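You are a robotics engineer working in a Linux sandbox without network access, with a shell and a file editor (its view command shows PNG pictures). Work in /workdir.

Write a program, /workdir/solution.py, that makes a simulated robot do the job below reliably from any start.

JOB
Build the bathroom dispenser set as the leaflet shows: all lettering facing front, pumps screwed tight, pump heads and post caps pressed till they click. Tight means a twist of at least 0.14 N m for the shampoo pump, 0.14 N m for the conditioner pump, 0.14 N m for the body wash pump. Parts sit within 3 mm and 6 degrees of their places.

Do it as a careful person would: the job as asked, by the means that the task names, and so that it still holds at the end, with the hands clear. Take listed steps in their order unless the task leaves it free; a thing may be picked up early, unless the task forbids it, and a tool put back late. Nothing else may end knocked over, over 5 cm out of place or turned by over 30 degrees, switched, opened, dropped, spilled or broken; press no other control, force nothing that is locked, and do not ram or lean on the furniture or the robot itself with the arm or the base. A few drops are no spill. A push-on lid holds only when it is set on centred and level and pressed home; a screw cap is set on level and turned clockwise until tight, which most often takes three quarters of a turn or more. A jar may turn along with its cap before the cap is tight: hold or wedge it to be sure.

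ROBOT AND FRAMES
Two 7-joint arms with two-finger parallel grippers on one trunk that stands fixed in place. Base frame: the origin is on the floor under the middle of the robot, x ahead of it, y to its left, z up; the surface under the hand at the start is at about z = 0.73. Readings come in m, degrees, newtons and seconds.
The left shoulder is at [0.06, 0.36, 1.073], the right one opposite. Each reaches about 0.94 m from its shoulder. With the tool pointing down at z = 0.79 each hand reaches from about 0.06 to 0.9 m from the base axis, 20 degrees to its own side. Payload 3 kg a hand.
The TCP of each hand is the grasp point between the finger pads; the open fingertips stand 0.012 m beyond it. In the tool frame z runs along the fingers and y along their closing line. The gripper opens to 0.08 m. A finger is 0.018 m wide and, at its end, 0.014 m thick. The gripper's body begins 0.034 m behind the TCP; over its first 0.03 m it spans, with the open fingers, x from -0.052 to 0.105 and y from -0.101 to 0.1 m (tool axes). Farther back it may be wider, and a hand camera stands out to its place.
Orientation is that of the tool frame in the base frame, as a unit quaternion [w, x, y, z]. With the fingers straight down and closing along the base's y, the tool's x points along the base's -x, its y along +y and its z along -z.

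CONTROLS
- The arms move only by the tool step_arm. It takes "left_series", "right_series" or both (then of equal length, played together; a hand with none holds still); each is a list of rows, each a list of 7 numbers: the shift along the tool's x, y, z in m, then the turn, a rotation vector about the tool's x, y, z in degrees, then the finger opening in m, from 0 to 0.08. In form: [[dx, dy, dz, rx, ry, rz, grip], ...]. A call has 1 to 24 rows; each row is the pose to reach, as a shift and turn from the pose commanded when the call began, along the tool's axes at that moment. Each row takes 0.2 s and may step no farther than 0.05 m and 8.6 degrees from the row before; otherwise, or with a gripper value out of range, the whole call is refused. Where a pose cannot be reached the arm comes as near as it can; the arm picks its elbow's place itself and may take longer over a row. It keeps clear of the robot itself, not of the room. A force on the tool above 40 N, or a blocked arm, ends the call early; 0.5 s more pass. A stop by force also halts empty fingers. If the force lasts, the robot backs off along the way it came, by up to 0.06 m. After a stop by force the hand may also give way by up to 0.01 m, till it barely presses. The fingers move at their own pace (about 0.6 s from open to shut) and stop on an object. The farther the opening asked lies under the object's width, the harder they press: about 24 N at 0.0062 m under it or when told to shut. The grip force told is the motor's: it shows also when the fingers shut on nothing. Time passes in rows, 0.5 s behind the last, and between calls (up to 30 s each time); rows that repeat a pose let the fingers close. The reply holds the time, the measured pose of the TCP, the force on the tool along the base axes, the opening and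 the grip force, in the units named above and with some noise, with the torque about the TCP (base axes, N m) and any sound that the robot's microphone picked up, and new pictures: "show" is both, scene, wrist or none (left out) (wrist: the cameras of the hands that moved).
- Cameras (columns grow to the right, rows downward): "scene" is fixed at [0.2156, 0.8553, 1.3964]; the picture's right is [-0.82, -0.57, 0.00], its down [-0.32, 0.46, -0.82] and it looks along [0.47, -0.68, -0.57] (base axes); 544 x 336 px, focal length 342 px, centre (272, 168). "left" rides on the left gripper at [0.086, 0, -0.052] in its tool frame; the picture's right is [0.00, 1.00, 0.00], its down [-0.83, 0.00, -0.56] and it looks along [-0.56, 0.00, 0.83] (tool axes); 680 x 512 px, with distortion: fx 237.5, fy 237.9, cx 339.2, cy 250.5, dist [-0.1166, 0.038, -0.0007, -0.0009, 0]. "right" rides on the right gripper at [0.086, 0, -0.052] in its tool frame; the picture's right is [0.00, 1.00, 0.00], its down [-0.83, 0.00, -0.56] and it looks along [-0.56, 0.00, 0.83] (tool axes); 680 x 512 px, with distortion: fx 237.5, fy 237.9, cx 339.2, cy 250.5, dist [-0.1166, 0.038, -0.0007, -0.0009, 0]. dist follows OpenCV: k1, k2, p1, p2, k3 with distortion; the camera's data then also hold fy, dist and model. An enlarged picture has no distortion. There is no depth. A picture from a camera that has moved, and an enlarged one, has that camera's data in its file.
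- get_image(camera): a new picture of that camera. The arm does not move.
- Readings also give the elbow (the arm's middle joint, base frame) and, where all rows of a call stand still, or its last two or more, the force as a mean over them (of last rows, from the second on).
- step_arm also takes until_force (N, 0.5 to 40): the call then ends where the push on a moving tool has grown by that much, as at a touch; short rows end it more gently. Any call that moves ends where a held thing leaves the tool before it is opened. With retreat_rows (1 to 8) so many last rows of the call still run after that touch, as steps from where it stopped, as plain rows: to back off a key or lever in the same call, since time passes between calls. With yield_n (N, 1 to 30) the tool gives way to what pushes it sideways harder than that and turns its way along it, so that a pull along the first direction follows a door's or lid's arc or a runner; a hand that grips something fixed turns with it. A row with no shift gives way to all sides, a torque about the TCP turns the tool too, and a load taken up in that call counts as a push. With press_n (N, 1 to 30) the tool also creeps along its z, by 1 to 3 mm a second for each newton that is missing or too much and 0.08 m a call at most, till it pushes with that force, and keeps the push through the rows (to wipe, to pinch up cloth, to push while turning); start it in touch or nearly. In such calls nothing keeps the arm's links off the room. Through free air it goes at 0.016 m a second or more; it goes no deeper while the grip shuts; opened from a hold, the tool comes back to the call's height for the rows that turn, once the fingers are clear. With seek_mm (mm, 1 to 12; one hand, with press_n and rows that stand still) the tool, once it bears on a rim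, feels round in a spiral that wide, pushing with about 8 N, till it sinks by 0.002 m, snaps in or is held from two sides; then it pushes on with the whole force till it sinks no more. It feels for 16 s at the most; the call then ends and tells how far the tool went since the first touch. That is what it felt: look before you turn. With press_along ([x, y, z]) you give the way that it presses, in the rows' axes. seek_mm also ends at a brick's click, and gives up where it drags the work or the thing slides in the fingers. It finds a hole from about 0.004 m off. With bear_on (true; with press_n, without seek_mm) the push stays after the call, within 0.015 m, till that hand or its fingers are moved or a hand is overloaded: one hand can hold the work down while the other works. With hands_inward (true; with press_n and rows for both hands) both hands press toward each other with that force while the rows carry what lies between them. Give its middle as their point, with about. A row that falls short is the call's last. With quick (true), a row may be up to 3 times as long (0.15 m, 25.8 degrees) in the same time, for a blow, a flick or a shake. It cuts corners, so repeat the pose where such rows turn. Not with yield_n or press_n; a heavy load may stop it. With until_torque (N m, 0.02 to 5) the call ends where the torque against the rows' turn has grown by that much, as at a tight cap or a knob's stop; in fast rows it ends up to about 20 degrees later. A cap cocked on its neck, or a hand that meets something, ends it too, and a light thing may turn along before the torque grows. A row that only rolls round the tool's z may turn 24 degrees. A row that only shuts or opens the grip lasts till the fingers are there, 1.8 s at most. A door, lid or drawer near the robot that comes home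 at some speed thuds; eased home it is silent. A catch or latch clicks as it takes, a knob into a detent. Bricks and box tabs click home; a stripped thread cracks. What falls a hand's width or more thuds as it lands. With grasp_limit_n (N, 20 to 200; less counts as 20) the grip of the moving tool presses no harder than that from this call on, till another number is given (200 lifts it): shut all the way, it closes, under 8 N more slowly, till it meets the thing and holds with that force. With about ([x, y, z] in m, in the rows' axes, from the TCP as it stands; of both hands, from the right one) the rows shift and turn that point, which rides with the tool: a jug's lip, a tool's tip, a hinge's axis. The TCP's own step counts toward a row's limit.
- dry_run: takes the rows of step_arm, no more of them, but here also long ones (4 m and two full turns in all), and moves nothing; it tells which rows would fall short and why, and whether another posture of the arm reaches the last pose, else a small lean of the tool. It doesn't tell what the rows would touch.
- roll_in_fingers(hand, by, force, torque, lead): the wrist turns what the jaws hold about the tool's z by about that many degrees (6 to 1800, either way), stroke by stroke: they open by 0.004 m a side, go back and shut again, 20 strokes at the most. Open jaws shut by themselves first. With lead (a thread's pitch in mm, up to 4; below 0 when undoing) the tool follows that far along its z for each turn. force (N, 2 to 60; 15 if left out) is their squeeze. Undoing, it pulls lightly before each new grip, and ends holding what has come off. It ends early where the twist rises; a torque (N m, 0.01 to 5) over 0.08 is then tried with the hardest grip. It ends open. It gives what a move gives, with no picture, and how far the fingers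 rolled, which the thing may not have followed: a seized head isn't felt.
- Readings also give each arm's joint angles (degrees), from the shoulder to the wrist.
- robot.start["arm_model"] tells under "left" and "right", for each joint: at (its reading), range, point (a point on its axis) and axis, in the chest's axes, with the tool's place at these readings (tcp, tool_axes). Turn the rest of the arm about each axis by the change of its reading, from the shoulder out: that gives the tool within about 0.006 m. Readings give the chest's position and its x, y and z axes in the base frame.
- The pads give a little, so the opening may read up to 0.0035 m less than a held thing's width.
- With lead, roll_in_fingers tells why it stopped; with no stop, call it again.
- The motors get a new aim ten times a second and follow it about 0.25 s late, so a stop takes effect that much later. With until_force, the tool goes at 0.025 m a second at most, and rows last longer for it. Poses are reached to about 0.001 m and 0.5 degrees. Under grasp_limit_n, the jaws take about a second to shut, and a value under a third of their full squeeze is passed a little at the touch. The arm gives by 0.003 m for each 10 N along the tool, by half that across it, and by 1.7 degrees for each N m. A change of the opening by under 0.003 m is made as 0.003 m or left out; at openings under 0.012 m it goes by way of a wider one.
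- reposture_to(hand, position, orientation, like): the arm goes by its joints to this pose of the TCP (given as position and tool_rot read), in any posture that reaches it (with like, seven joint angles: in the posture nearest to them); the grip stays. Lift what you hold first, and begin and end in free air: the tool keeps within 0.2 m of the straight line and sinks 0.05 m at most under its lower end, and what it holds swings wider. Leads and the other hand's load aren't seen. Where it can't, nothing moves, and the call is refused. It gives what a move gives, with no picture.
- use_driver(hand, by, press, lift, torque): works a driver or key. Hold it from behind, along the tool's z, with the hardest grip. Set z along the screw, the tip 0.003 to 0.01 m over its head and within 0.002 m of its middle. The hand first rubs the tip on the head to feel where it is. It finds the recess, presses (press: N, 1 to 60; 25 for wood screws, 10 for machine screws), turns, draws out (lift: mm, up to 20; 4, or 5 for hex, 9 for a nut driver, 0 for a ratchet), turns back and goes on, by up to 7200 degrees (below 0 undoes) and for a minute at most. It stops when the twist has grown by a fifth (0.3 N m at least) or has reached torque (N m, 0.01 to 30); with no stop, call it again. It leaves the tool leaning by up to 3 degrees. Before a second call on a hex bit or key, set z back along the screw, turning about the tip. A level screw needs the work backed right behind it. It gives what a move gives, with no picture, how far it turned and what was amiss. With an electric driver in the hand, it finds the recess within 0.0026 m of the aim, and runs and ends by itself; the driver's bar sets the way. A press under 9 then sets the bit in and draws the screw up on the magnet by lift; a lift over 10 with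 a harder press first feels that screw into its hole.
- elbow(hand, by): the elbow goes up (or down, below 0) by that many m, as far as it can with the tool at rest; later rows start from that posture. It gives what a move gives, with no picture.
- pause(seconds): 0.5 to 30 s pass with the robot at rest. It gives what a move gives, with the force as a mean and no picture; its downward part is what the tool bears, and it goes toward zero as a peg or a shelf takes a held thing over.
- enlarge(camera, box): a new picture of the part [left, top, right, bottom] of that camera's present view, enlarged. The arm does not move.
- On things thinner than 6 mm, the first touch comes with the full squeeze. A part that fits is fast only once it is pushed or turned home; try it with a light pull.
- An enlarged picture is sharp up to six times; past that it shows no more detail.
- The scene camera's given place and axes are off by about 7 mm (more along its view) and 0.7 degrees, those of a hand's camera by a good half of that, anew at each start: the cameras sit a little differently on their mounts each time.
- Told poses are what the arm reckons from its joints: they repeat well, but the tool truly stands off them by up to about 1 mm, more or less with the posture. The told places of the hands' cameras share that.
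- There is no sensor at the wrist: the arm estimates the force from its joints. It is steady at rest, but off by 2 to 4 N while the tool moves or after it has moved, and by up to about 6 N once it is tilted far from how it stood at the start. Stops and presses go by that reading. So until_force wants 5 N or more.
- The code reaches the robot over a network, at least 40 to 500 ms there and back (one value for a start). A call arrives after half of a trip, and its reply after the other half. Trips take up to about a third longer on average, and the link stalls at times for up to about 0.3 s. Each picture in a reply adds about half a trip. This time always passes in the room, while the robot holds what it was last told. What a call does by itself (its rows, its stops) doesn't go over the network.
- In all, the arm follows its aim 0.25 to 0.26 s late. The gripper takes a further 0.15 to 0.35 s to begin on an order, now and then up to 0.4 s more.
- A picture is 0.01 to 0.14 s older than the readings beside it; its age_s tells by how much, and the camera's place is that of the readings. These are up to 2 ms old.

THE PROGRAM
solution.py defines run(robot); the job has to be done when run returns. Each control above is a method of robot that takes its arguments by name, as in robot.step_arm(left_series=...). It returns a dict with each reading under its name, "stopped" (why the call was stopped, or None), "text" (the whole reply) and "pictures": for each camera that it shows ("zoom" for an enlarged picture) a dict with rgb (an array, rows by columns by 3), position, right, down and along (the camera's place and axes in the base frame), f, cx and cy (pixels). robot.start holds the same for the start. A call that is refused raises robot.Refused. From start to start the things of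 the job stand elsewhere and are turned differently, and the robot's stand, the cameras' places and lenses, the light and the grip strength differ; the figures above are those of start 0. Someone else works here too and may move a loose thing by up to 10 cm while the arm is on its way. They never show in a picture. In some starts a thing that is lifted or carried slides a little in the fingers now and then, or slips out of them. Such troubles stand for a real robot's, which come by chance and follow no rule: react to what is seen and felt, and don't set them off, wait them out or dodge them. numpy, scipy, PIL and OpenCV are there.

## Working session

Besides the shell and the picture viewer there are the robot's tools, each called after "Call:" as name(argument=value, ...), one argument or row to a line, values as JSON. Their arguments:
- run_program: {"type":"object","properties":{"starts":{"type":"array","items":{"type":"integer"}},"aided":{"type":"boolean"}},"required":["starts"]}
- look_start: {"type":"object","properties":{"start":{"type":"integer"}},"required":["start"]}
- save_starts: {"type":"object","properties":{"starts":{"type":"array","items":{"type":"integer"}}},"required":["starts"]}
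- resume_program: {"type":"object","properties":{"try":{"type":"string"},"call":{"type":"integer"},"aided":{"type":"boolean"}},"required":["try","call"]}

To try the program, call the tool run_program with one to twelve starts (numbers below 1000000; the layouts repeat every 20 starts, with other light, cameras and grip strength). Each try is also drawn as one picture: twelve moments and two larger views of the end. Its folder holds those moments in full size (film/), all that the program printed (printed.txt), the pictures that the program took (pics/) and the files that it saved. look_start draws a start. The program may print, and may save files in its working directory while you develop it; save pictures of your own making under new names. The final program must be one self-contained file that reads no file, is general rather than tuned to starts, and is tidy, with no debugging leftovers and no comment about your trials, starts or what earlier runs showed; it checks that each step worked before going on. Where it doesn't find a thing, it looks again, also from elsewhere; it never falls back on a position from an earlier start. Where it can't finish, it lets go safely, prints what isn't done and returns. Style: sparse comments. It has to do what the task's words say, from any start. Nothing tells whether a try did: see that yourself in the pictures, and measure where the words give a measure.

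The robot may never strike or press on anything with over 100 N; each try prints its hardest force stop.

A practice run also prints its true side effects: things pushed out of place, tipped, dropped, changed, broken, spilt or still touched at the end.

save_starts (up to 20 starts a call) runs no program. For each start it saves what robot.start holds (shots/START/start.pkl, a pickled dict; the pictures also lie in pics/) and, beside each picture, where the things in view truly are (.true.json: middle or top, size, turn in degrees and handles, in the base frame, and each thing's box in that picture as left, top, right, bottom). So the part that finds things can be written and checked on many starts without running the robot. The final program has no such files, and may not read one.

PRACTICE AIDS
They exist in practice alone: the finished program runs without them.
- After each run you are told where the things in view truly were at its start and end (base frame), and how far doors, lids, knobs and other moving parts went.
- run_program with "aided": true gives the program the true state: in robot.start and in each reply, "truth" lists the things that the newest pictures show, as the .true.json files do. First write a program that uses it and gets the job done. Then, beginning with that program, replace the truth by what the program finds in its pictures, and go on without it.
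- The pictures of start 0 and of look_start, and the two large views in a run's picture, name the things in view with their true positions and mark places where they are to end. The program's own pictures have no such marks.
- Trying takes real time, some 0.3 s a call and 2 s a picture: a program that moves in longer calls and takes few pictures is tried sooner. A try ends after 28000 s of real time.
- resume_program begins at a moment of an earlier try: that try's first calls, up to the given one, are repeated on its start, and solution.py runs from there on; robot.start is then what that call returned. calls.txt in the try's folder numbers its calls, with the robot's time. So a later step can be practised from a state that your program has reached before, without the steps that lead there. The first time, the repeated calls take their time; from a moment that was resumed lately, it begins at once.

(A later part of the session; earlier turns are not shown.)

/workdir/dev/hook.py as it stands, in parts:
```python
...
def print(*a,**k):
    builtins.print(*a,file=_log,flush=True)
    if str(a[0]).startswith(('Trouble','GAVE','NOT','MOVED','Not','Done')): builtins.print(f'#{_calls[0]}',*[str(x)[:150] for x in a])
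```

```bash
cd /workdir/dev; cat p7_job.py
```

```text
# ---------------------------------------------------------------- the job

def fit_in_hand(part, T, view, others):
    """The pose of a held part that was at T and may have slid or tipped, and the share of its outline that shows."""
    jaws, turn = mm(*view.tool[:3, 3] / MM, closing_yaw(view.tool)), 0.02 * bool(part.outline)
    guesses = [(T, 2e-3)]
    for pitches, tip, keep in (([0], 2e-3, 2), (range(-12, 13, 3), 0.02, 3)):
        slid = [jaws @ mm(z=z, pitch=pitch) @ inv(jaws) @ T for z in np.arange(-22, 6) for pitch in pitches]
        guesses += [(G, tip) for _, G in search(part.shape, slid, [view], 0, 1.5, others, keep)]
    fits = [fit(part.shape, G, [view], (1e-4, 7e-4, 2e-3, tip / 3, tip, turn), CLOSE, others, jaws) for G, tip in guesses]
    note('holdfits', None, None, *[f'{s:.2f}/{apart(G, T)[1]:.1f}' for G, s in fits])
    return max(fits, key=lambda pair: pair[1] - 0.035 * apart(pair[0], T)[1])


class Job(Planner):

    # ---- taking and leaving

    def take(self, part, goal):
        """Looks at the part from close by and grips it in a way that suits goal. Returns the arm."""
        way = self.choose(part, part.pose, goal)
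        if way.arm is None:
            raise Trouble(f'the {part.name} is out of reach')
        arm, grasp, part.pose = way.arm, way.grasp, way.start
        note('pick', part, part.pose, arm.side, way.cost, show(grasp.pose), round(arm.roll(part.pose @ grasp.pose)))
        part.tries[arm, grasp] += 1
        arm.opening, tool = grasp.width + OPEN_TO_TAKE, part.pose @ grasp.pose
        self.travel(arm, arm.hover(tool), then=tool)
        self.locate(arm, part)
        tool = part.pose @ grasp.pose
        if arm.feel(tool @ frame(-0.025 * EZ), tool):
            raise Trouble(f'the fingers met something on the way to the {part.name}')
        arm.grip(0)
        note('gripped', None, None, arm.width * 1000, arm.squeeze)
        if not -0.004 < arm.width - grasp.width < 0.002:
            raise Trouble(f'the {part.name} was not gripped')
        arm.load, arm.held = part, inv(arm.pose) @ part.pose
        arm.source = part.pose, part.rack, part.seated
        return arm

    def pick(self, part, goal):
        arm = self.take(part, goal)
        lift, part.rack, part.seated = part.depth + 10 if part.seated else part.draw, None, False
        arm.go(raised(arm.aim, lift * MM), step=0.02)
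        return arm

    def let_go(self, arm):
        """Opens the fingers and draws back."""
        part, arm.load = arm.load, None
        part.pose = arm.pose @ arm.held
        arm.grip(arm.width + OPEN_TO_LEAVE + MM)
        arm.go(arm.hover(arm.aim))

    def check_hold(self, arm):
        """Looks how the part lies in the fingers: as it did, or slid and tipped."""
        part, T = arm.load, arm.pose @ arm.held
        view, others = arm.look(apply(T, part.shape.corners(0.012))), self.solids()[1:]
        note('HOLD', part, T, view, others, arm.pose)
        found, share = fit_in_hand(part, T, view, others)
        note('sight', part, found, share, 'hold', show(inv(T) @ found))
        if share < 0.4:
            raise Trouble(f'the {part.name} does not lie in the fingers as it should')
        arm.held = inv(arm.pose) @ found

    def leaving_pose(self, arm, goal):
        """Of the poses that are the same as goal to the held part, the best one to leave it in."""
        part = arm.load
        grasp = Grasp(0, inv(arm.held), arm.width)
        cost, T = self.easiest(arm, part, goal, grasp, part.depth + 12, OPEN_TO_LEAVE, self.solids())
        if not np.isfinite(cost):
            raise Trouble(f'the {part.name} cannot be left there as it is held')
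        return T

    def set_down(self, arm, goal):
        """Leaves the held part at goal, on the table or in its rack."""
        part = arm.load
        over = raised(goal, (max(part.draw, part.depth) + 5) * MM)
        self.travel(arm, over @ inv(arm.held), part.low, goal @ inv(arm.held))
        if part is not self.stand:
            with contextlib.suppress(Trouble):
                self.check_hold(arm)
        over, tool = over @ inv(arm.held), goal @ inv(arm.held)
        if not arm.feel(raised(over, -0.003), raised(tool, 0.004), force=8 + max(0, -arm.force[2])):
            arm.go(tool)
        elif arm.pose[2, 3] > tool[2, 3] + 0.012:
            arm.go(over)
            raise Trouble(f'something is in the way of the {part.name}')
        self.let_go(arm)
        part.pose = goal

    def shift(self, part, goal):
        """Sets the part down elsewhere on the table."""
        arm = self.pick(part, goal)
        self.set_down(arm, self.leaving_pose(arm, goal))
        part.tries.clear()
        self.locate(arm, part)

    def set_up_stand(self):
        aside, spot = self.bottles_in_the_way()
        for bottle in aside:
            self.find_front(bottle)
            self.shift(bottle, self.stopover(bottle, spot @ bottle.goal, (spot, self.stand.pose)))
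        if spot is not self.stand.pose:
            self.shift(self.stand, spot)

    # ---- putting a part in

    def check_stand(self, arm, part):
        """Looks where the stand is, and the part that takes this one."""
        self.move_stand(self.sight(arm, self.stand, (2e-3, 2e-3, 1e-3, 0, 0, 0.01), (0, 16), 0.72, 0.5)[0])
        if part.host:
            part.host.pose = self.sight(arm, part.host, (1e-3, 1e-3, 0, 0, 0, 0), (0, 3), 0.5, 0.4)[0]

    def bears(self, arm, T, poses=()):
        """Goes by the poses to T. Returns whether something keeps the hand from getting down there."""
        if arm.play([*poses, T, T, T]):
            raise Trouble(f'the {arm.side} hand met too much force')
        note('bears', None, None, np.round((arm.pose[:3, 3] - T[:3, 3]) / MM, 1), np.round(arm.force, 1), len(poses))
        return arm.pose[2, 3] - T[2, 3] > 1.4 * MM

    def lower(self, arm, seat, height, snug):
        """Lowers the held part by light steps, and taps round for the way in where it lands on a rim."""
        for up in np.linspace(height, 0, int(np.ceil(height / 2.6)) + 1)[1:]:
            T = raised(seat, up * MM)
            if self.bears(arm, T):
                if arm.pose[2, 3] - seat[2, 3] < snug * MM:
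                    break
                T = raised(T, arm.pose[2, 3] - T[2, 3] - 2.8 * MM)
                for radius in (0.7, 1.3, 1.9, 2.5):
                    angles = np.linspace(0, 2 * np.pi, int(8 * radius) + 2)
                    taps = [mm(radius * np.cos(a), radius * np.sin(a), z) @ T for a in angles for z in (1.5, 0)]
                    if not self.bears(arm, T, taps):
                        break
                else:
                    return False
        return True

    def insert(self, arm, part):
        """Brings the held part over its place, looks and lowers it. Returns whether it went in."""
        goal = self.leaving_pose(arm, self.place_of(part))
        spin, over = inv(self.place_of(part)) @ goal, raised(goal, (part.depth - part.drop + 12) * MM) @ inv(arm.held)
        beside = [arm.within_reach(frame(self.stand.pose[:3, :3] @ (0, way * part.aside * MM, up)) @ over)
                  for up in (0.0, 0.04, 0.09) for way in (-1, 1)]
        free = [T for T in beside if part.aside and self.is_free(arm, T, 0.012)]
        self.travel(arm, min(free or [over], key=lambda T: 5 * T[2, 3] + apart(T, arm.aim)[0]), part.low)
        self.check_hold(arm)
        self.check_stand(arm, part)
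        place = self.place_of(part) @ spin @ inv(arm.held)
        over = raised(place, (part.depth - part.drop + 12) * MM)
        height = (part.rim or part.depth) - part.drop + 2.5
        if free:
            self.move(arm, over, low=True)
        if arm.feel(raised(over, -0.006), raised(place, height * MM)):
            return False
        return self.lower(arm, raised(place, part.proud * MM), height - part.proud, max(1.8, part.snug - part.drop))

    def withdraw(self, arm):
        """Tries the held part with a light pull and draws it out of its place unless it is fast. Returns whether it came."""
        part, start = arm.load, arm.pose
        arm.play([start] * 3)
        if arm.feel(raised(start, 0.01), step=0.002):
            arm.go(start)
            return False
        over = raised(self.place_of(part), (part.depth - part.drop + 12) * MM) @ inv(arm.held)
        arm.feel(raised(arm.aim, max(0, over[2, 3] - arm.aim[2, 3])))
        return True

    def press(self, arm):
        """Pushes down till it clicks. Returns whether it did, or at least holds against a pull."""
        for _ in range(9):
            if 'snap' in arm.sounds or arm.force[2] > 30:
                break
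            arm.play([raised(arm.aim, -3 * MM)] * 3)
            note('pressed', None, None, f'{arm.pose[2, 3] / MM:.1f}', np.round(arm.force, 1), arm.sounds)
        arm.play([arm.pose] * 4)
        return 'snap' in arm.sounds or not self.withdraw(arm)

    def free_turn(self, arm, T, way):
        """How far the hand can turn from T: clockwise for way 1, back for -1."""
        solids = self.solids(*self.pumps)
        for angle in range(8, 320, 8):
            P = T @ mm(yaw=way * angle)
            if abs(arm.roll(T) - way * angle) > 146 or self.gaps(arm.balls(), P, solids).min() < MM:
                return angle - 8
        return 312

    def regrip(self, arm, T):
        """Lets go of the collar and takes it anew at T, with the hand turned back."""
        arm.grip(arm.width + 7 * MM)
        back = raised(T, 0.016) @ mm(yaw=-self.free_turn(arm, raised(T, 0.016), -1))
        arm.go(raised(arm.aim, 0.016), back, raised(back, -0.016))
        arm.grip(0)

    def screw(self, arm, part):
        """Turns the pump till the twist stops the hand three times running. Returns whether it did."""
        arm.play([raised(arm.pose, -2.5 * MM)] * 2)
        arm.load, part.pose = None, arm.pose @ arm.held
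        home = (self.stand.pose @ part.goal)[2, 3]
        stops, turned = 0, 0.0
        for _ in range(16):
            room = self.free_turn(arm, arm.aim, 1)
            if room < (48 if turned else 16):
                self.regrip(arm, frame(part.pose[:3, 3] + 15 * MM * EZ, arm.aim[:3, :3]))
                room = self.free_turn(arm, arm.aim, 1)
            start = arm.aim
            strokes = [start @ mm(z=a * LEAD / 360, yaw=a) for a in range(8, room + 1, 8)]
            stopped = arm.play(strokes + strokes[-1:], until_torque=0.3)
            angle = arm.roll(start) - arm.roll(arm.pose)
            turned += angle
            part.pose[2, 3] = max(home, part.pose[2, 3] - angle * LEAD / 360 * MM)
            stops = 0 if not stopped else stops + 1 if angle < 45 else 1
            note('turned', None, None, turned, f'{arm.pose[2, 3] / MM:.1f}', np.round(arm.force, 1), stops)
            if stops == 3 or turned > 1500:
                break
        arm.load, arm.held = part, inv(arm.pose) @ part.pose
        return stops == 3

    def set_upright(self, arm, plate, side):
        """Pushes a plate upright with the shut fingertips; side is 1 if it leans to the rear, else -1."""
        def tips(y, z):
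            point = mm(0, side * y, z + 1.5 * side, 90, -33) @ DOWN
            return self.stand.pose @ plate.goal @ point @ mm(-9 * side, 0, -10.5 + 1.5 * side)

        arm.grip(0)
        self.travel(arm, tips(11, 36))
        arm.feel(tips(11, 26.5), tips(2, 26.5), step=0.002)
        arm.go(tips(7, 27), tips(7, 36), step=0.005)
        arm.opening = 0.06
        self.travel(arm, arm.hover(self.stand.pose @ plate.goal @ plate.grasps[0].pose))

    def inspect(self, arm, part):
        """How the part sits against its place, seen from here or else from other sides; None if it is not there."""
        place, been = self.stand.pose @ part.goal, [arm.aim]
        if isinstance(part, Plate):
            guesses = [place @ frame(0.004 * EZ, rot(EX * lean)) @ mm(z=-4) for lean in (0, -0.18, 0.18)]
            spread = (2e-3, 7e-4, 5e-4, 0.1, 0, 0.03)
        else:
            guesses = [raised(place, dz * MM) for dz in (0, 4, 8)]
            spread = (2e-3, 2e-3, 2e-3, 0, 0, 0.05 * bool(part.outline))
        while True:
            view, others = arm.look(apply(place, part.shape.corners(0.005))), self.solids(part)[1:]
            fits = [fit(part.shape, G, [view], spread, CLOSE, others, G) for G in guesses]
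            T, share = max(fits, key=lambda pair: pair[1] - 20 * (pair[0][2, 3] - place[2, 3]))
            note('sight', part, T, share, 'placed', show(inv(place) @ T))
            if share > 0.45:
                return inv(place) @ T
            poses = [P for P in self.viewpoints(arm, apply(place, part.shape.bounds[0]), 0.2, 0)
                     if all(apart(P, B)[1] > 25 for B in been)]
            if len(been) == 3 or not poses:
                return None
            been.append(min(poses, key=lambda P: arm.eye(P) @ place[:3, 1]))
            self.travel(arm, been[-1])

    def confirm(self, arm, part):
        """Looks whether the part sits in its place, and sets a leaning plate upright."""
        D = self.inspect(arm, part)
        for _ in range(4):
            if isinstance(part, Plate) and D is not None and tilt_of(D) > 4:
                self.set_upright(arm, part, np.sign(D[1, 2]))
                D = self.inspect(arm, part)
        part.seated = D is not None
        part.pose = self.stand.pose @ part.goal @ D if part.seated else None
        part.done = part.seated and np.linalg.norm(D[:3, 3]) < 3 * MM and apart(D, frame())[1] < 6
        if not part.done:
            raise Trouble(f'the {part.name} does not sit in its place')

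    def fetch(self, part):
        """Picks the part up to suit its place, by way of the table if one grasp will not do. Returns the arm."""
        if part.pose is None:
            raise Trouble(f'the {part.name} was not found')
        for other in self.in_the_way(part):
            self.shift(other, self.stopover(other, self.place_of(other), [part.pose]))
        if tilt_of(part.pose) > 45:
            self.shift(part, self.stopover(part, self.place_of(part)))
        self.find_front(part)
        if part.lies and not part.seated and self.choose(part, part.pose, self.place_of(part)).cost > 2:
            self.shift(part, self.stopover(part, self.place_of(part)))
        return self.pick(part, self.place_of(part))

    def fasten(self, arm, part):
        return self.screw(arm, part) if isinstance(part, Pump) else not part.proud or self.press(arm)

    def install(self, part):
        arm = self.take(part, part.pose) if part.seated and part.proud else self.fetch(part)
        for _ in range(3):
            arm.sounds = ''
            part.seated = part.seated or self.insert(arm, part) or not self.withdraw(arm)
            if part.seated and self.fasten(arm, part):
                break
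            part.seated = part.seated and not self.withdraw(arm)
        else:
            raise Trouble(f'the {part.name} did not go in')
        self.let_go(arm)
        self.confirm(arm, part)
        if part is self.plates[1]:
            for plate in self.plates[::2]:
                self.confirm(arm, plate)

    # ---- after trouble

    def over(self, arm, T):
        """Whether what the hand holds, or has just held, is right above T."""
        return np.linalg.norm((arm.pose @ arm.held - T)[:2, 3]) < 0.008

    def trace(self, arm):
        """Looks whether a part that slipped out has dropped into its place, or back to where it came from."""
        part, arm.lost, places = arm.lost, None, [arm.source]
        if part is not self.stand:
            places.append((raised(self.place_of(part), (part.proud - part.drop) * MM), None, True))
        places = [place for place in places if self.over(arm, place[0])]
        arm.grip(0.06)
        for part.pose, part.rack, part.seated in places:
            with contextlib.suppress(Trouble):
                return self.locate(arm, part)
        part.pose, part.rack, part.seated = None, None, False

    def get_clear(self, arm):
        """Parks the hand, and by the arm's joints where a straight way fails."""
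        try:
            self.park(arm)
        except Trouble:
            if not arm.feel(self.clearing(arm, arm.aim), step=0.012, force=15):
                arm.reposture(arm.home)

    def put_back(self, arm):
        part, (pose, rack, seated) = arm.load, arm.source
        if not part.low:
            self.get_clear(arm)
        self.set_down(arm, pose)
        part.rack, part.seated = rack, seated

    def back_off(self, arm):
        """Frees the hand and parks it. A part that is in its place stays there; any other goes back."""
        part = arm.load
        if part in self.parts and not part.seated and self.over(arm, self.place_of(part)):
            part.seated = not self.withdraw(arm)
        if part and part.seated:
            self.let_go(arm)
        elif part:
            self.put_back(arm)
        elif not arm.parked():
            if arm.lost:
                self.trace(arm)
            elif arm.squeeze > 4:
                arm.grip(arm.width + OPEN_TO_LEAVE)
            with contextlib.suppress(Trouble):
                arm.feel(arm.hover(arm.aim), step=0.012, force=15)
        self.get_clear(arm)

    def abandon(self, arm):
        """Lowers what the hand still holds onto the freest part of the table."""
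        part = arm.load
        spots = [mm(x, arm.sign * y, self.level / MM) for x in range(440, 701, 40) for y in range(0, 401, 40)]
        spot = spots[self.free_spots(part, spots, 0.03).argmax()]
        self.travel(arm, frame(spot[:3, 3] + 0.15 * EZ, arm.aim[:3, :3]))
        arm.feel(raised(arm.aim, -0.14), force=8 + max(0, -arm.force[2]))
        self.let_go(arm)

    # ---- the whole

    def persist(self, step, *args):
        """Takes the step; after any trouble backs off, looks round and tries anew."""
        for left in range(5, -1, -1):
            try:
                if self.stale:
                    for arm in sorted(self.arms, key=Arm.parked) if self.surveys else ():
                        self.back_off(arm)
                    self.look_round()
                return step(*args)
            except (Trouble, self.robot.Refused) as trouble:
                print(f'Trouble: {trouble}.')
                self.stale = True
                if not left:
                    raise

    def build(self):
        self.persist(self.set_up_stand)
        self.assemble()

    def assemble(self):
        for _ in range(2):
            for part in self.parts:
                if not part.done:
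                    self.persist(self.install, part)

    def finish(self):
        """Leaves the hands empty and clear."""
        for arm in sorted(self.arms, key=Arm.parked) * 2:
            with contextlib.suppress(Trouble, self.robot.Refused):
                self.back_off(arm)
            with contextlib.suppress(Trouble, self.robot.Refused):
                if arm.load:
                    self.abandon(arm)
```

```bash
cd /workdir; for s in 9 5; do d=runs/032_start$s; echo == $s; wc $d/printed.txt; cat $d/printed.txt | tail -30; tail -4 $d/calls.txt; ls -la --time-style=full-iso $d | tail -8; grep -n "spot\|state" $d/log.txt | tail; done; for s in 1 2 3 6 12 13 14 10 16 17; do echo == $s; grep -n "spot\|before shampoo bottle" runs/032_start$s/log.txt | cut -c1-120| head -12; done
```

```text
== 9
0 0 0 runs/032_start9/printed.txt
39 81.4 s step_arm
40 81.5 s enlarge
41 87.0 s step_arm
42 90.8 s step_arm
-rw-r--r--  1 agent agent     969 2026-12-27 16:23:08.359553774 +0000 v011.pkl
-rw-r--r--  1 agent agent     991 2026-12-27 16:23:11.289930734 +0000 v012.pkl
-rw-r--r--  1 agent agent     991 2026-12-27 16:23:32.791509336 +0000 v013.pkl
-rw-r--r--  1 agent agent     991 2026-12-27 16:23:41.397995625 +0000 v014.pkl
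-rw-r--r--  1 agent agent     991 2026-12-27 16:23:47.320749963 +0000 v015.pkl
-rw-r--r--  1 agent agent     992 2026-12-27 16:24:05.229055164 +0000 v016.pkl
-rw-r--r--  1 agent agent     992 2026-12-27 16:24:11.181537650 +0000 v017.pkl
-rw-r--r--  1 agent agent     992 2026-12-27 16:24:16.188172438 +0000 v018.pkl
32:  #40 v18 t81 c31 spot stand (496.2 65.3 730.6 y-115.6 t0.0) -0.434 0.042 0.000 1.286 
33:== state 40 before shampoo bottle
== 5
0 0 0 runs/032_start5/printed.txt
37 88.3 s step_arm
38 88.6 s enlarge
39 93.0 s step_arm
40 93.3 s enlarge
-rw-r--r--  1 agent agent     969 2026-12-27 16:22:30.887134344 +0000 v011.pkl
-rw-r--r--  1 agent agent     991 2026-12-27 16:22:33.590799370 +0000 v012.pkl
-rw-r--r--  1 agent agent     991 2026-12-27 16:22:58.550360866 +0000 v013.pkl
-rw-r--r--  1 agent agent     991 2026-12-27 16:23:05.409228409 +0000 v014.pkl
-rw-r--r--  1 agent agent     991 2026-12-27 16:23:10.733365283 +0000 v015.pkl
-rw-r--r--  1 agent agent     992 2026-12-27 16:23:27.061734569 +0000 v016.pkl
-rw-r--r--  1 agent agent     992 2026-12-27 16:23:34.085624528 +0000 v017.pkl
-rw-r--r--  1 agent agent     992 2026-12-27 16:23:41.464715149 +0000 v018.pkl
== 1
33:  #41 v18 t91 c34 spot stand (520.0 -60.0 730.3 y-60.0 t0.0) 0.760 0.038 0.525 0.067 
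41:== state 53 before shampoo bottle
== 2
34:  #40 v18 t96 c32 spot stand (600.0 40.0 730.6 y-100.0 t0.0) 0.655 0.041 0.525 0.000 
42:== state 55 before shampoo bottle
== 3
34:  #41 v18 t86 c36 spot stand (520.0 -100.0 730.5 y-90.0 t0.0) 1.414 0.027 4.643 0.000 
35:  #41 v18 t86 c37 spot stand (560.0 -100.0 730.5 y-70.0 t0.0) 2.038 0.020 3.448 0.000 
36:  #41 v18 t86 c40 spot stand (680.0 -120.0 730.5 y-130.0 t0.0) 3.176 0.035 0.525 0.000 
44:== state 53 before shampoo bottle
68:== state 94 before shampoo bottle
== 6
34:  #40 v18 t98 c39 spot stand (500.0 60.0 730.2 y-100.0 t0.0) 0.584 0.038 28.094 1.492 
35:  #40 v18 t98 c44 spot stand (500.0 60.0 730.2 y-80.0 t0.0) 1.112 0.026 28.094 10.250 
36:  #40 v18 t98 c49 spot stand (560.0 80.0 730.2 y-40.0 t0.0) 2.422 0.022 1.594 11.343 
37:  #40 v18 t98 c53 spot stand (589.2 20.4 730.2 y6.0 t0.0) 3.503 0.029 0.000 31.211 
38:  #40 v18 t98 c61 spot stand (520.0 60.0 730.2 y-100.0 t0.0) 0.508 0.039 28.094 10.250 
39:  #40 v18 t98 c68 spot stand (480.0 60.0 730.2 y-90.0 t0.0) 0.813 0.034 1.094 1.553 
40:  #40 v18 t98 c74 spot stand (520.0 80.0 730.2 y-70.0 t0.0) 1.336 0.026 1.094 1.763 
41:  #40 v18 t98 c77 spot stand (540.0 100.0 730.2 y-50.0 t0.0) 1.560 0.035 1.094 11.513 
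42:  #40 v18 t98 c80 spot stand (560.0 60.0 730.2 y-150.0 t0.0) 1.793 0.054 1.094 1.461 
43:  #40 v18 t98 c84 spot stand (480.0 100.0 730.2 y-90.0 t0.0) 2.010 0.018 1.094 1.763 
59:== state 74 before shampoo bottle
== 12
33:  #40 v18 t89 c24 spot stand (584.5 122.2 730.5 y-127.1 t0.0) 0.460 0.063 0.000 0.222 
34:== state 40 before shampoo bottle
== 13
36:  #40 v18 t92 c32 spot stand (640.0 -20.0 730.7 y-110.0 t0.0) 1.351 0.038 4.260 0.000 
37:  #40 v18 t92 c42 spot stand (580.0 -60.0 730.7 y-130.0 t0.0) 1.497 0.032 3.660 10.000 
38:  #40 v18 t92 c46 spot stand (560.0 -40.0 730.7 y-30.0 t0.0) 1.874 0.041 0.525 10.431 
39:  #40 v18 t92 c49 spot stand (540.0 -40.0 730.7 y-50.0 t0.0) 2.178 0.018 0.525 0.000 
47:== state 52 before shampoo bottle
== 14
35:  #40 v18 t84 c24 spot stand (560.0 40.0 730.5 y-90.0 t0.0) 0.406 0.051 0.525 0.000 
43:== state 57 before shampoo bottle
== 10
34:  #40 v18 t85 c25 spot stand (540.0 -20.0 730.6 y-90.0 t0.0) 0.355 0.059 0.530 0.000 
42:== state 56 before shampoo bottle
== 16
34:  #41 v18 t94 c35 spot stand (520.0 -140.0 730.4 y-50.0 t0.0) 2.741 0.018 0.525 10.000 
35:  #41 v18 t94 c37 spot stand (460.0 -160.0 730.4 y-120.0 t0.0) 2.762 0.022 4.043 0.619 
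36:  #41 v18 t94 c37 spot stand (522.5 -153.9 730.4 y-17.1 t0.0) 3.564 0.016 0.000 10.000 
37:  #41 v18 t94 c41 spot stand (440.0 -60.0 730.4 y-80.0 t0.0) 0.917 0.041 0.525 10.000 
38:  #41 v18 t94 c42 spot stand (460.0 -100.0 730.4 y-70.0 t0.0) 1.034 0.043 0.643 0.000 
72:  #89 v33 t230 c67 spot stand (440.0 -60.0 730.4 y-80.0 t0.0) 0.918 0.041 0.525 10.000 
73:  #89 v33 t230 c68 spot stand (460.0 -100.0 730.4 y-70.0 t0.0) 1.035 0.043 0.643 0.000 
81:== state 104 before shampoo bottle
== 17
33:  #40 v18 t85 c33 spot stand (520.0 80.0 730.9 y-100.0 t0.0) 0.571 0.039 1.254 0.226 
34:  #40 v18 t85 c42 spot stand (540.0 80.0 730.9 y-120.0 t0.0) 0.747 0.056 0.525 0.226 
42:== state 56 before shampoo bottle
100:== state 142 before shampoo bottle
151:== state 210 before shampoo bottle
205:== state 279 before shampoo bottle
258:== state 347 before shampoo bottle
280:== state 371 before shampoo bottle
```

```bash
cd /workdir; grep -B3 "fell short" runs/032_*/log.txt | cut -c1-420 | head -90; grep -c FAIL /tmp/r0.txt; grep -B3 FAIL /tmp/r0.txt
```

```text
runs/032_start12/log.txt-== state 150 before left post cap
runs/032_start12/log.txt-  #150 v35 t478 c52 pick left post cap (613.9 -85.5 730.5 y6.2 t0.0) left 0.000 (0.0 0.0 16.0 y180.0 t180.0) 90 
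runs/032_start12/log.txt-      #151 step_arm {} stopped: None {'left hand out of reach, approached as far as the arm can': 'row 19 (row 19: joint 1 at its end (1 is at the shoulder); short by 0.004 m and 2.0 degrees)'}
runs/032_start12/log.txt:Trouble: the left arm fell short by 18 mm and 12 degrees.
--
runs/032_start13/log.txt-  #122 v32 t319 c64 sight stand (539.5 -40.3 730.8 y-49.8 t0.0) 0.684  | err 0.5 -0.3 0.3 y0.2 truetilt 0
runs/032_start13/log.txt-  #123 v33 t319 c65 sight stand (539.4 -40.3 730.8 y-49.8 t0.0) 0.700  | err 0.4 -0.3 0.3 y0.2 truetilt 0
runs/032_start13/log.txt-      #124 step_arm {} stopped: None {'left hand out of reach, approached as far as the arm can': 'row 4 (row 4: joint 1 at its end (1 is at the shoulder); short by 0.02 m and 0.0 degrees)'}
runs/032_start13/log.txt:Trouble: the left arm fell short by 77 mm and 0 degrees.
--
runs/032_start13/log.txt-  #293 v68 t722 c103 bears   [-0.2  0.2  0.3] [-0.2  0.4  0.8] 0 
runs/032_start13/log.txt-  #294 v68 t724 c103 bears   [-0.3 -0.  -0.1] [-0.9  0.8  0. ] 0 
runs/032_start13/log.txt-      #296 step_arm {'until_torque': 0.3} stopped: None {'right hand out of reach, approached as far as the arm can': 'row 8 (row 8: joint 1, 7 at its end (1 is at the shoulder); short by 0.002 m and 4.0 degrees)'}
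runs/032_start13/log.txt:Trouble: the right arm fell short by 3 mm and 4 degrees.
--
runs/032_start16/log.txt-  #62 v23 t180 c48 sight body wash bottle (480.0 329.7 730.4 y-0.4 t0.0) 0.744  | err -0.0 -0.3 1.2 y-0.4 truetilt 0
runs/032_start16/log.txt-  #62 v23 t180 c48 pick stand (522.5 -153.9 730.4 y-17.1 t0.0) left 0.525 (0.0 16.3 32.0 y180.0 t165.0) 73 
runs/032_start16/log.txt-      #64 step_arm {} stopped: None {'left hand out of reach, approached as far as the arm can': 'row 4 (row 4: joint 1 at its end (1 is at the shoulder); short by 0.013 m and 4.0 degrees)'}
runs/032_start16/log.txt:Trouble: the left arm fell short by 100 mm and 34 degrees.
--
runs/032_start2/log.txt-  #113 v30 t301 c46 felt   0.3 left [-1.5 -0.7 -1.8] 
runs/032_start2/log.txt-  #114 v30 t303 c46 gripped   23.300 28.100 
runs/032_start2/log.txt-      #117 step_arm {} stopped: None {'left hand out of reach, approached as far as the arm can': 'row 4 (row 4: joint 1 at its end (1 is at the shoulder); short by 0.006 m and 1.0 degrees)'}
runs/032_start2/log.txt:Trouble: the left arm fell short by 32 mm and 6 degrees.
--
runs/032_start2/log.txt-  #207 v50 t542 c72 felt   0.5 left [0.4 0.3 1.6] 
runs/032_start2/log.txt-  #208 v50 t544 c72 gripped   17.000 28.200 
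runs/032_start2/log.txt-      #210 step_arm {} stopped: None {'right hand out of reach, approached as far as the arm can': 'row 18 (row 18: joint 1 at its end (1 is at the shoulder); short by 0.016 m and 1.0 degrees)'}
runs/032_start2/log.txt:Trouble: the right arm fell short by 88 mm and 8 degrees.
--
runs/032_start3/log.txt-  #59 v21 t157 c42 felt   0.4 left [0.6 1.2 0.1] 
runs/032_start3/log.txt-  #60 v21 t159 c42 gripped   23.300 23.800 
runs/032_start3/log.txt-      #63 step_arm {} stopped: None {'left hand out of reach, approached as far as the arm can': 'row 5 (row 5: joint 1 at its end (1 is at the shoulder); short by 0.02 m and 2.0 degrees)'}
runs/032_start3/log.txt:Trouble: the left arm fell short by 68 mm and 6 degrees.
--
runs/032_start6/log.txt-  #193 v43 t497 c112 felt   0.5 left [-1.4  1.5  2.6] 
runs/032_start6/log.txt-  #194 v43 t499 c112 gripped   16.800 43.200 
runs/032_start6/log.txt-      #196 step_arm {} stopped: None {'right hand out of reach, approached as far as the arm can': 'row 16 (row 16: joint 1 at its end (1 is at the shoulder); short by 0.031 m and 3.0 degrees)'}
runs/032_start6/log.txt:Trouble: the right arm fell short by 60 mm and 6 degrees.
6
   l0.10 l0.00 l0.38 l0.01 r0.00 r0.04 r0.01 r0.01 r0.01 r0.00 r0.00 r0.00 l1.00C l1.20C l0.00 13.0
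4 (699.38 -6.54 730.00 yaw 128.10 tilt 0.00)
  -> 0.5 (580.00 20.00 730.00 yaw -90.00 tilt 0.00) right lift 15 11.1
   l0.13 [2.2 via 1.9] l0.00 l0.00 l0.01 r0.00 r0.10 r0.01 r0.01 r0.01 r0.55 r0.00 r0.00 l0.00 l0.00 FAIL(conditioner name plate) 65.6
--
   l0.10 l0.00 l0.00 l0.02 l0.00 r0.00 l0.01 r0.01 r0.01 l0.12 r0.00 r0.00 l1.86C l1.72C l1.37C 17.2
8 (669.95 -85.42 730.00 yaw 122.88 tilt 0.00)
  -> 0.5 (580.00 20.00 730.00 yaw -90.00 tilt 0.00) right lift 15 3.2
   l0.10 l0.38 l1.07 l0.01 r0.00 r0.00 r0.01 r0.01 r0.01 r0.15 r0.00 r0.81 l0.00 l0.00 FAIL(conditioner name plate) 6.2
--
   l0.00 l0.95 l0.00 l0.01 r0.00 r0.00 r0.01 r0.01 r0.01 r0.00 r0.00 r0.00 l1.00C l0.15 l1.00C 7.4
11 (682.40 35.37 730.00 yaw 16.33 tilt 0.00)
  -> 0.5 (640.00 60.00 730.00 yaw -40.00 tilt 0.00) left lift 15 305.4
   l0.74 l0.10 l0.38 l0.01 r0.00 r0.10 r1.11 r0.47 r0.24 r0.00 r0.00 r0.69 FAIL(shampoo name plate) l0.00 FAIL(conditioner name plate) 328.5
--
   l0.00 l0.00 l0.00 r0.39 r0.00 r0.00 r0.01 r0.01 r0.01 r0.15 r0.00 r0.00 l1.08C l1.30C r0.05 6.1
19 (619.19 33.81 730.00 yaw 19.58 tilt 0.00)
  -> 0.5 (520.00 80.00 730.00 yaw -90.00 tilt 0.00) left lift 15 3.9
   l0.00 l0.38 l0.05 l0.01 r0.00 r0.00 r0.02 r0.01 r0.01 r0.00 r0.50 r0.00 l0.00 l0.00 FAIL(conditioner name plate) 6.1
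--
30 (687.15 39.45 730.00 yaw -155.66 tilt 0.00)
  aside body wash bottle (560.00 -180.00 730.00 yaw 0.00 tilt 0.00)
  -> 0.5 (580.00 100.00 730.00 yaw -90.00 tilt 0.00) left lift 15 141.7
   l0.00 l0.00 l0.00 l0.01 l0.00 r0.00 FAIL(shampoo pump) r0.37 r0.01 r0.00 r0.00 r0.00 l0.15 l0.00 l0.15 146.9
--
   l0.00 l0.10 l0.00 l0.03 r0.00 r0.00 r0.01 r0.01 r0.01 r0.00 r0.00 r0.00 l1.00C l1.00C r0.54 7.7
38 (665.90 47.59 730.00 yaw -121.55 tilt 0.00)
  -> 0.5 (580.00 20.00 730.00 yaw -90.00 tilt 0.00) left lift 15 194.8
   l0.06 FAIL(conditioner bottle) l0.17 l0.01 r0.00 r0.95 r0.01 r0.01 r0.01 r0.00 r0.00 r0.00 l0.15 l0.15 l0.00 214.9
```

```bash
cd /workdir; free -m; cat /sys/fs/cgroup/memory.max /sys/fs/cgroup/memory.events /sys/fs/cgroup/memory.peak 2>/dev/null; dmesg 2>/dev/null | tail -5; nproc; python3 - <<'E'
import pickle,glob,numpy as np
for s in (13,2):
    print('start',s)
    for f in sorted(glob.glob(f'runs/032_start{s}/v*.pkl'))[:75]:
        d=pickle.load(open(f,'rb')); print(f[-8:-4],d['call'],d['side'][0],np.round(d['tcp']*1000).astype(int),np.round(d['joints']).astype(int))
E
```

```text
               total        used        free      shared  buff/cache   available
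Mem:            3984         325        3708          13         150        3659
Swap:              0           0           0
2
start 13
v001 3 r [ 500 -451 1090] [ -6 -18  -6 135  -2  63 -10]
v002 5 r [ 719 -420 1090] [-3 20 -3 89  1 71 -6]
v003 7 r [ 720 -140 1090] [15 27  5 79 -2 75 20]
v004 9 r [ 500 -110 1090] [ 20  -8  10 125   2  63  28]
v005 11 r [ 420 -290 1090] [ 12 -33  -1 148  -1  65  12]
v006 12 r [ 420 -290 1090] [ 12 -33  -1 148  -1  65  12]
v007 15 l [ 500  450 1090] [  2 -18 -13 135  -4  63  -8]
v008 17 l [ 720  419 1089] [  4  20 -11  89   4  71  -8]
v009 19 l [ 720  140 1090] [20 27 -2 79  1 75 18]
v010 21 l [ 500  110 1090] [ 26  -8   3 125   0  63  29]
v011 23 l [ 420  290 1090] [ 21 -34  -9 148  -5  66  16]
v012 24 l [ 420  290 1090] [ 21 -34  -9 148  -5  66  16]
v013 27 l [636 -88 964] [ 38  39   0  78   0  64 -97]
v014 29 l [635 -86 964] [ 49  39 -15  79  10  63 -12]
v015 31 l [633 -87 964] [ 58  41 -27  79  20  65  58]
v016 36 r [631 -90 963] [ 33  21  -8 107   4  53 -97]
v017 38 r [627 -89 963] [ 45  22 -21 107  10  53 -11]
v018 40 r [628 -86 963] [ 55  24 -33 107  16  54  60]
v019 43 r [645 -72 816] [ 40  46 -19  89  23  63  14]
v020 52 r [562 -41 815] [ 51  35 -22 112  40  45  50]
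v021 58 l [807 397 884] [ 138  -73 -110   70  -67   78 -157]
v022 60 l [755 398 896] [ 128  -66 -110   87  -64   73 -104]
v023 68 l [459 -27 888] [ 158  -44 -110  122  -53   54  119]
v024 69 l [459 -27 888] [ 158  -44 -110  122  -53   54  119]
v025 85 l [511  18 908] [ 151  -44 -109  120  -51   56  110]
v026 89 l [561  93 895] [ 136  -73  -94  117  -76   78 -135]
v027 95 l [604  15 887] [ 155  -64 -106  101  -66   70   18]
v028 96 l [604  15 887] [ 155  -64 -106  101  -66   70   18]
v029 112 l [552 -29 907] [ 157  -61 -104  105  -64   70   24]
v030 115 l [672 234 895] [ 128  -74  -97  105  -76   80 -132]
v031 121 l [645 -32 887] [164 -82 -95  84 -82  86  17]
v032 122 l [645 -32 887] [164 -82 -95  84 -82  86  17]
v033 123 l [645 -32 887] [164 -82 -95  84 -82  86  17]
v034 127 l [673 235 869] [ 128  -83  -94  105  -84   84 -132]
v035 136 r [ 460 -500 1090] [ 35 -35 -48 138 -26  69  22]
v036 138 r [ 680 -470 1090] [ 40  23 -59  97  21  71  -3]
v037 140 r [ 680 -190 1090] [ 60  24 -53  94  20  72  23]
v038 142 r [ 460 -160 1090] [ 74 -26 -43 135 -19  66  62]
v039 144 r [ 379 -340 1090] [ 52 -57 -40 152 -33  80  55]
v040 147 l [ 460  500 1090] [ 58 -57 -61 135 -48  84  40]
v041 150 l [ 680  470 1090] [-9 14 -1 98  0 68 10]
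v042 152 l [ 680  190 1090] [ 8 16  9 95 -3 70 37]
v043 154 l [ 460  160 1090] [ 12 -19  13 135   5  63  43]
v044 156 l [ 380  340 1090] [  5 -43  -1 154  -1  69  24]
v045 159 l [673 234 896] [ 17  26  -6 110   4  44 -85]
v046 165 l [645 -32 888] [ 54  42 -24  88  20  54  63]
v047 166 l [645 -32 888] [ 54  42 -24  88  20  54  63]
v048 182 l [591 -78 907] [ 61  38 -25  93  18  54  69]
v049 185 l [575 306 804] [ 42  28 -32 132  33  28  58]
v050 192 l [636  41 883] [ 41  33 -14 102  10  47 -27]
v051 193 l [636  41 883] [ 41  33 -14 102  10  47 -27]
v052 194 l [636  41 883] [ 41  33 -14 102  10  47 -27]
v053 210 l [551 -31 905] [ 49  26 -11 109   6  46 -16]
v054 216 r [ 598 -194  802] [ 147  -44 -132  119  -36   40   87]
v055 223 r [482  50 886] [ 163  -66 -102  105  -64   82   31]
v056 224 r [482  50 886] [ 163  -66 -102  105  -64   82   31]
v057 236 r [489  58 918] [164 -65 -99 102 -62  85  30]
v058 240 r [ 598 -240  802] [ 127  -61 -113  120  -73   57   90]
v059 246 r [ 620 -111  887] [ 141  -65 -103  108  -69   72   32]
v060 247 r [ 620 -111  887] [ 141  -65 -103  108  -69   72   32]
v061 259 r [ 620 -111  919] [ 140  -64 -100  108  -67   74   31]
v062 261 r [ 699 -219  900] [ 135  -68 -102   98  -70   76    8]
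v063 267 r [511  17 977] [150 -54 -95 112 -57  74  65]
v064 268 r [511  17 977] [150 -54 -95 112 -57  74  65]
v065 269 r [511  17 977] [150 -54 -95 112 -57  74  65]
v066 286 r [511  16 976] [150 -54 -95 112 -57  74  64]
v067 287 r [511  16 976] [150 -54 -95 112 -57  74  64]
v068 288 r [511  16 976] [150 -54 -95 112 -57  74  64]
v069 302 r [ 479 -400 1090] [ 81 -72 -61 134 -57  96  21]
v070 305 r [ 700 -370 1091] [  1  15  -2  95   1  69 -21]
v071 307 r [ 700  -90 1090] [18 26  7 79 -3 74  5]
v072 309 r [ 480  -60 1090] [ 23  -6  12 123   2  64  14]
v073 311 r [ 400 -240 1090] [ 17 -34   2 149   1  66  -1]
v074 314 l [ 480  400 1089] [ 30 -27 -33 139 -16  65 -12]
v075 316 l [ 700  370 1089] [ 30  19 -36  95  12  70 -28]
start 2
v001 3 r [ 500 -450 1090] [ -3 -18  -8 135  -3  63  -9]
v002 5 r [ 720 -420 1090] [ 0 20 -6 89  2 71 -6]
v003 7 r [ 720 -140 1090] [17 27  2 79 -1 75 19]
v004 9 r [ 500 -110 1090] [ 22  -8   7 125   1  63  29]
v005 11 r [ 420 -290 1090] [ 16 -33  -4 148  -3  65  13]
v006 12 r [ 420 -290 1090] [ 16 -33  -4 148  -3  65  13]
v007 15 l [ 500  450 1090] [  4 -18 -14 135  -5  63  -8]
v008 17 l [ 720  419 1089] [  5  20 -12  89   4  71  -8]
v009 19 l [ 720  140 1090] [23 27 -6 79  3 75 17]
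v010 21 l [ 500  110 1091] [ 30  -8  -1 125   0  63  30]
v011 23 l [ 420  290 1090] [ 23 -34 -11 148  -6  66  17]
v012 24 l [ 420  290 1090] [ 23 -34 -11 148  -6  66  17]
v013 27 l [624  22 963] [ 39  25  -9 100   5  55 -92]
v014 29 l [623  21 963] [ 51  27 -22 100  12  55  -6]
v015 31 l [624  21 963] [ 61  30 -34 100  20  57  64]
v016 36 r [624  19 964] [ 38  29  -4  94   3  57 -88]
v017 38 r [620  20 965] [ 50  30 -19  95  11  58  -3]
v018 40 r [620  24 964] [ 60  32 -31  94  19  59  68]
v019 46 l [614   1 816] [ 163  -63 -118  102  -83   62  -79]
v020 55 l [613  22 816] [ 164  -72 -110   93  -79   83  -28]
v021 58 l [676 456 896] [ 110  -61 -106  106  -64   69   35]
v022 64 l [558 111 887] [134 -67 -98 120 -73  73 -30]
v023 65 l [558 111 887] [134 -67 -98 120 -73  73 -30]
v024 81 l [626  98 908] [142 -68 -99 105 -71  76 -37]
v025 83 l [604 161 941] [ 129  -73  -89  114  -74   84 -118]
v026 87 l [497 161 895] [122 -42 -99 137 -56  52 104]
v027 93 l [546  50 887] [ 143  -64 -100  116  -70   70  -27]
v028 94 l [546  50 887] [ 143  -64 -100  116  -70   70  -27]
v029 110 l [615  37 906] [ 151  -66 -102  101  -68   74  -34]
v030 112 l [822 374 895] [ 145  -70 -116   64  -60   78    4]
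v031 120 l [823 374 870] [ 142  -83 -100   63  -80   85    7]
v032 128 r [ 459 -499 1090] [ 40 -38 -51 138 -30  71  26]
v033 130 r [ 680 -470 1090] [ 45  27 -65  97  26  73  -6]
v034 132 r [ 680 -190 1091] [ 66  29 -62  94  26  74  19]
v035 134 r [ 460 -160 1090] [ 83 -30 -51 134 -24  68  66]
v036 136 r [ 380 -340 1090] [ 58 -61 -43 152 -37  83  58]
v037 139 l [ 460  501 1090] [ 70 -76 -61 133 -59 100  49]
v038 142 l [ 680  470 1090] [-9 14 -1 98  0 69 10]
v039 144 l [ 680  190 1090] [ 8 16  8 94 -2 70 37]
v040 146 l [ 460  160 1090] [ 13 -19  13 135   5  63  43]
v041 148 l [ 380  340 1090] [  5 -43  -1 154  -1  69  24]
v042 151 l [821 375 897] [ 0 50 -2 68  2 62 71]
v043 157 l [675 -36 887] [ 21  45  16  80 -14  57  30]
v044 158 l [675 -36 887] [ 21  45  16  80 -14  57  30]
v045 174 l [606 -24 907] [ 18  33  19  99 -14  50  33]
v046 177 l [592 389 804] [  0  25  -3 130   3  26  75]
v047 184 l [508  57 883] [  6  18  28 129 -14  36 -56]
v048 185 l [508  57 883] [  6  18  28 129 -14  36 -56]
v049 201 l [616  36 905] [  7  30  26 105 -18  49 -58]
v050 206 r [ 547 -245  802] [ 128  -46 -120  131  -65   43   60]
v051 216 r [ 548 -245  763] [ -4  29  14 134 -21  18  32]
v052 224 r [ 480 -400 1090] [-15 -23   9 140   4  63 -29]
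v053 226 r [ 700 -370 1090] [-12  16  12  96  -3  69 -19]
v054 228 r [ 700  -90 1090] [ 9 28 19 79 -9 75  8]
v055 230 r [ 480  -61 1090] [ 11  -7  24 123   3  64  13]
v056 232 r [ 400 -240 1090] [  6 -35  12 149   8  66  -7]
v057 235 l [ 480  400 1090] [-20 -23  13 140   6  63 -30]
v058 237 l [ 700  370 1090] [-16  16  17  95  -5  69 -18]
v059 239 l [ 700   90 1090] [  6  28  22  79 -11  75   9]
v060 241 l [ 480   60 1090] [  7  -7  28 123   4  63  13]
v061 243 l [ 400  240 1090] [  3 -36  15 149  10  66  -9]
v062 247 r [ 549 -246  802] [  3  22   9 136  -8  22  23]
v063 254 r [636 140 886] [ 31  52  15  67 -13  62  67]
v064 255 r [636 140 886] [ 31  52  15  67 -13  62  67]
v065 268 r [637 140 918] [ 30  50  17  66 -14  65  67]
v066 271 r [ 551 -156  801] [  1  27  19 130 -20  26   8]
v067 277 r [596 -69 888] [  9  26  20 114 -12  42  37]
v068 278 r [596 -69 888] [  9  26  20 114 -12  42  37]
v069 290 r [597 -68 919] [  8  23  22 113 -12  46  37]
v070 292 r [ 692 -163  900] [  3  32  16 100 -12  49  31]
v071 297 r [628  97 977] [ 21  40  25  77 -17  67  28]
v072 298 r [628  97 977] [ 21  40  25  77 -17  67  28]
v073 299 r [628  97 977] [ 21  40  25  77 -17  67  28]
v074 332 r [627  99 922] [ 13  47  36  79 -30  64 -55]
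v075 336 r [ 676 -220  900] [ -2  27  16 108 -10  46  26]
```

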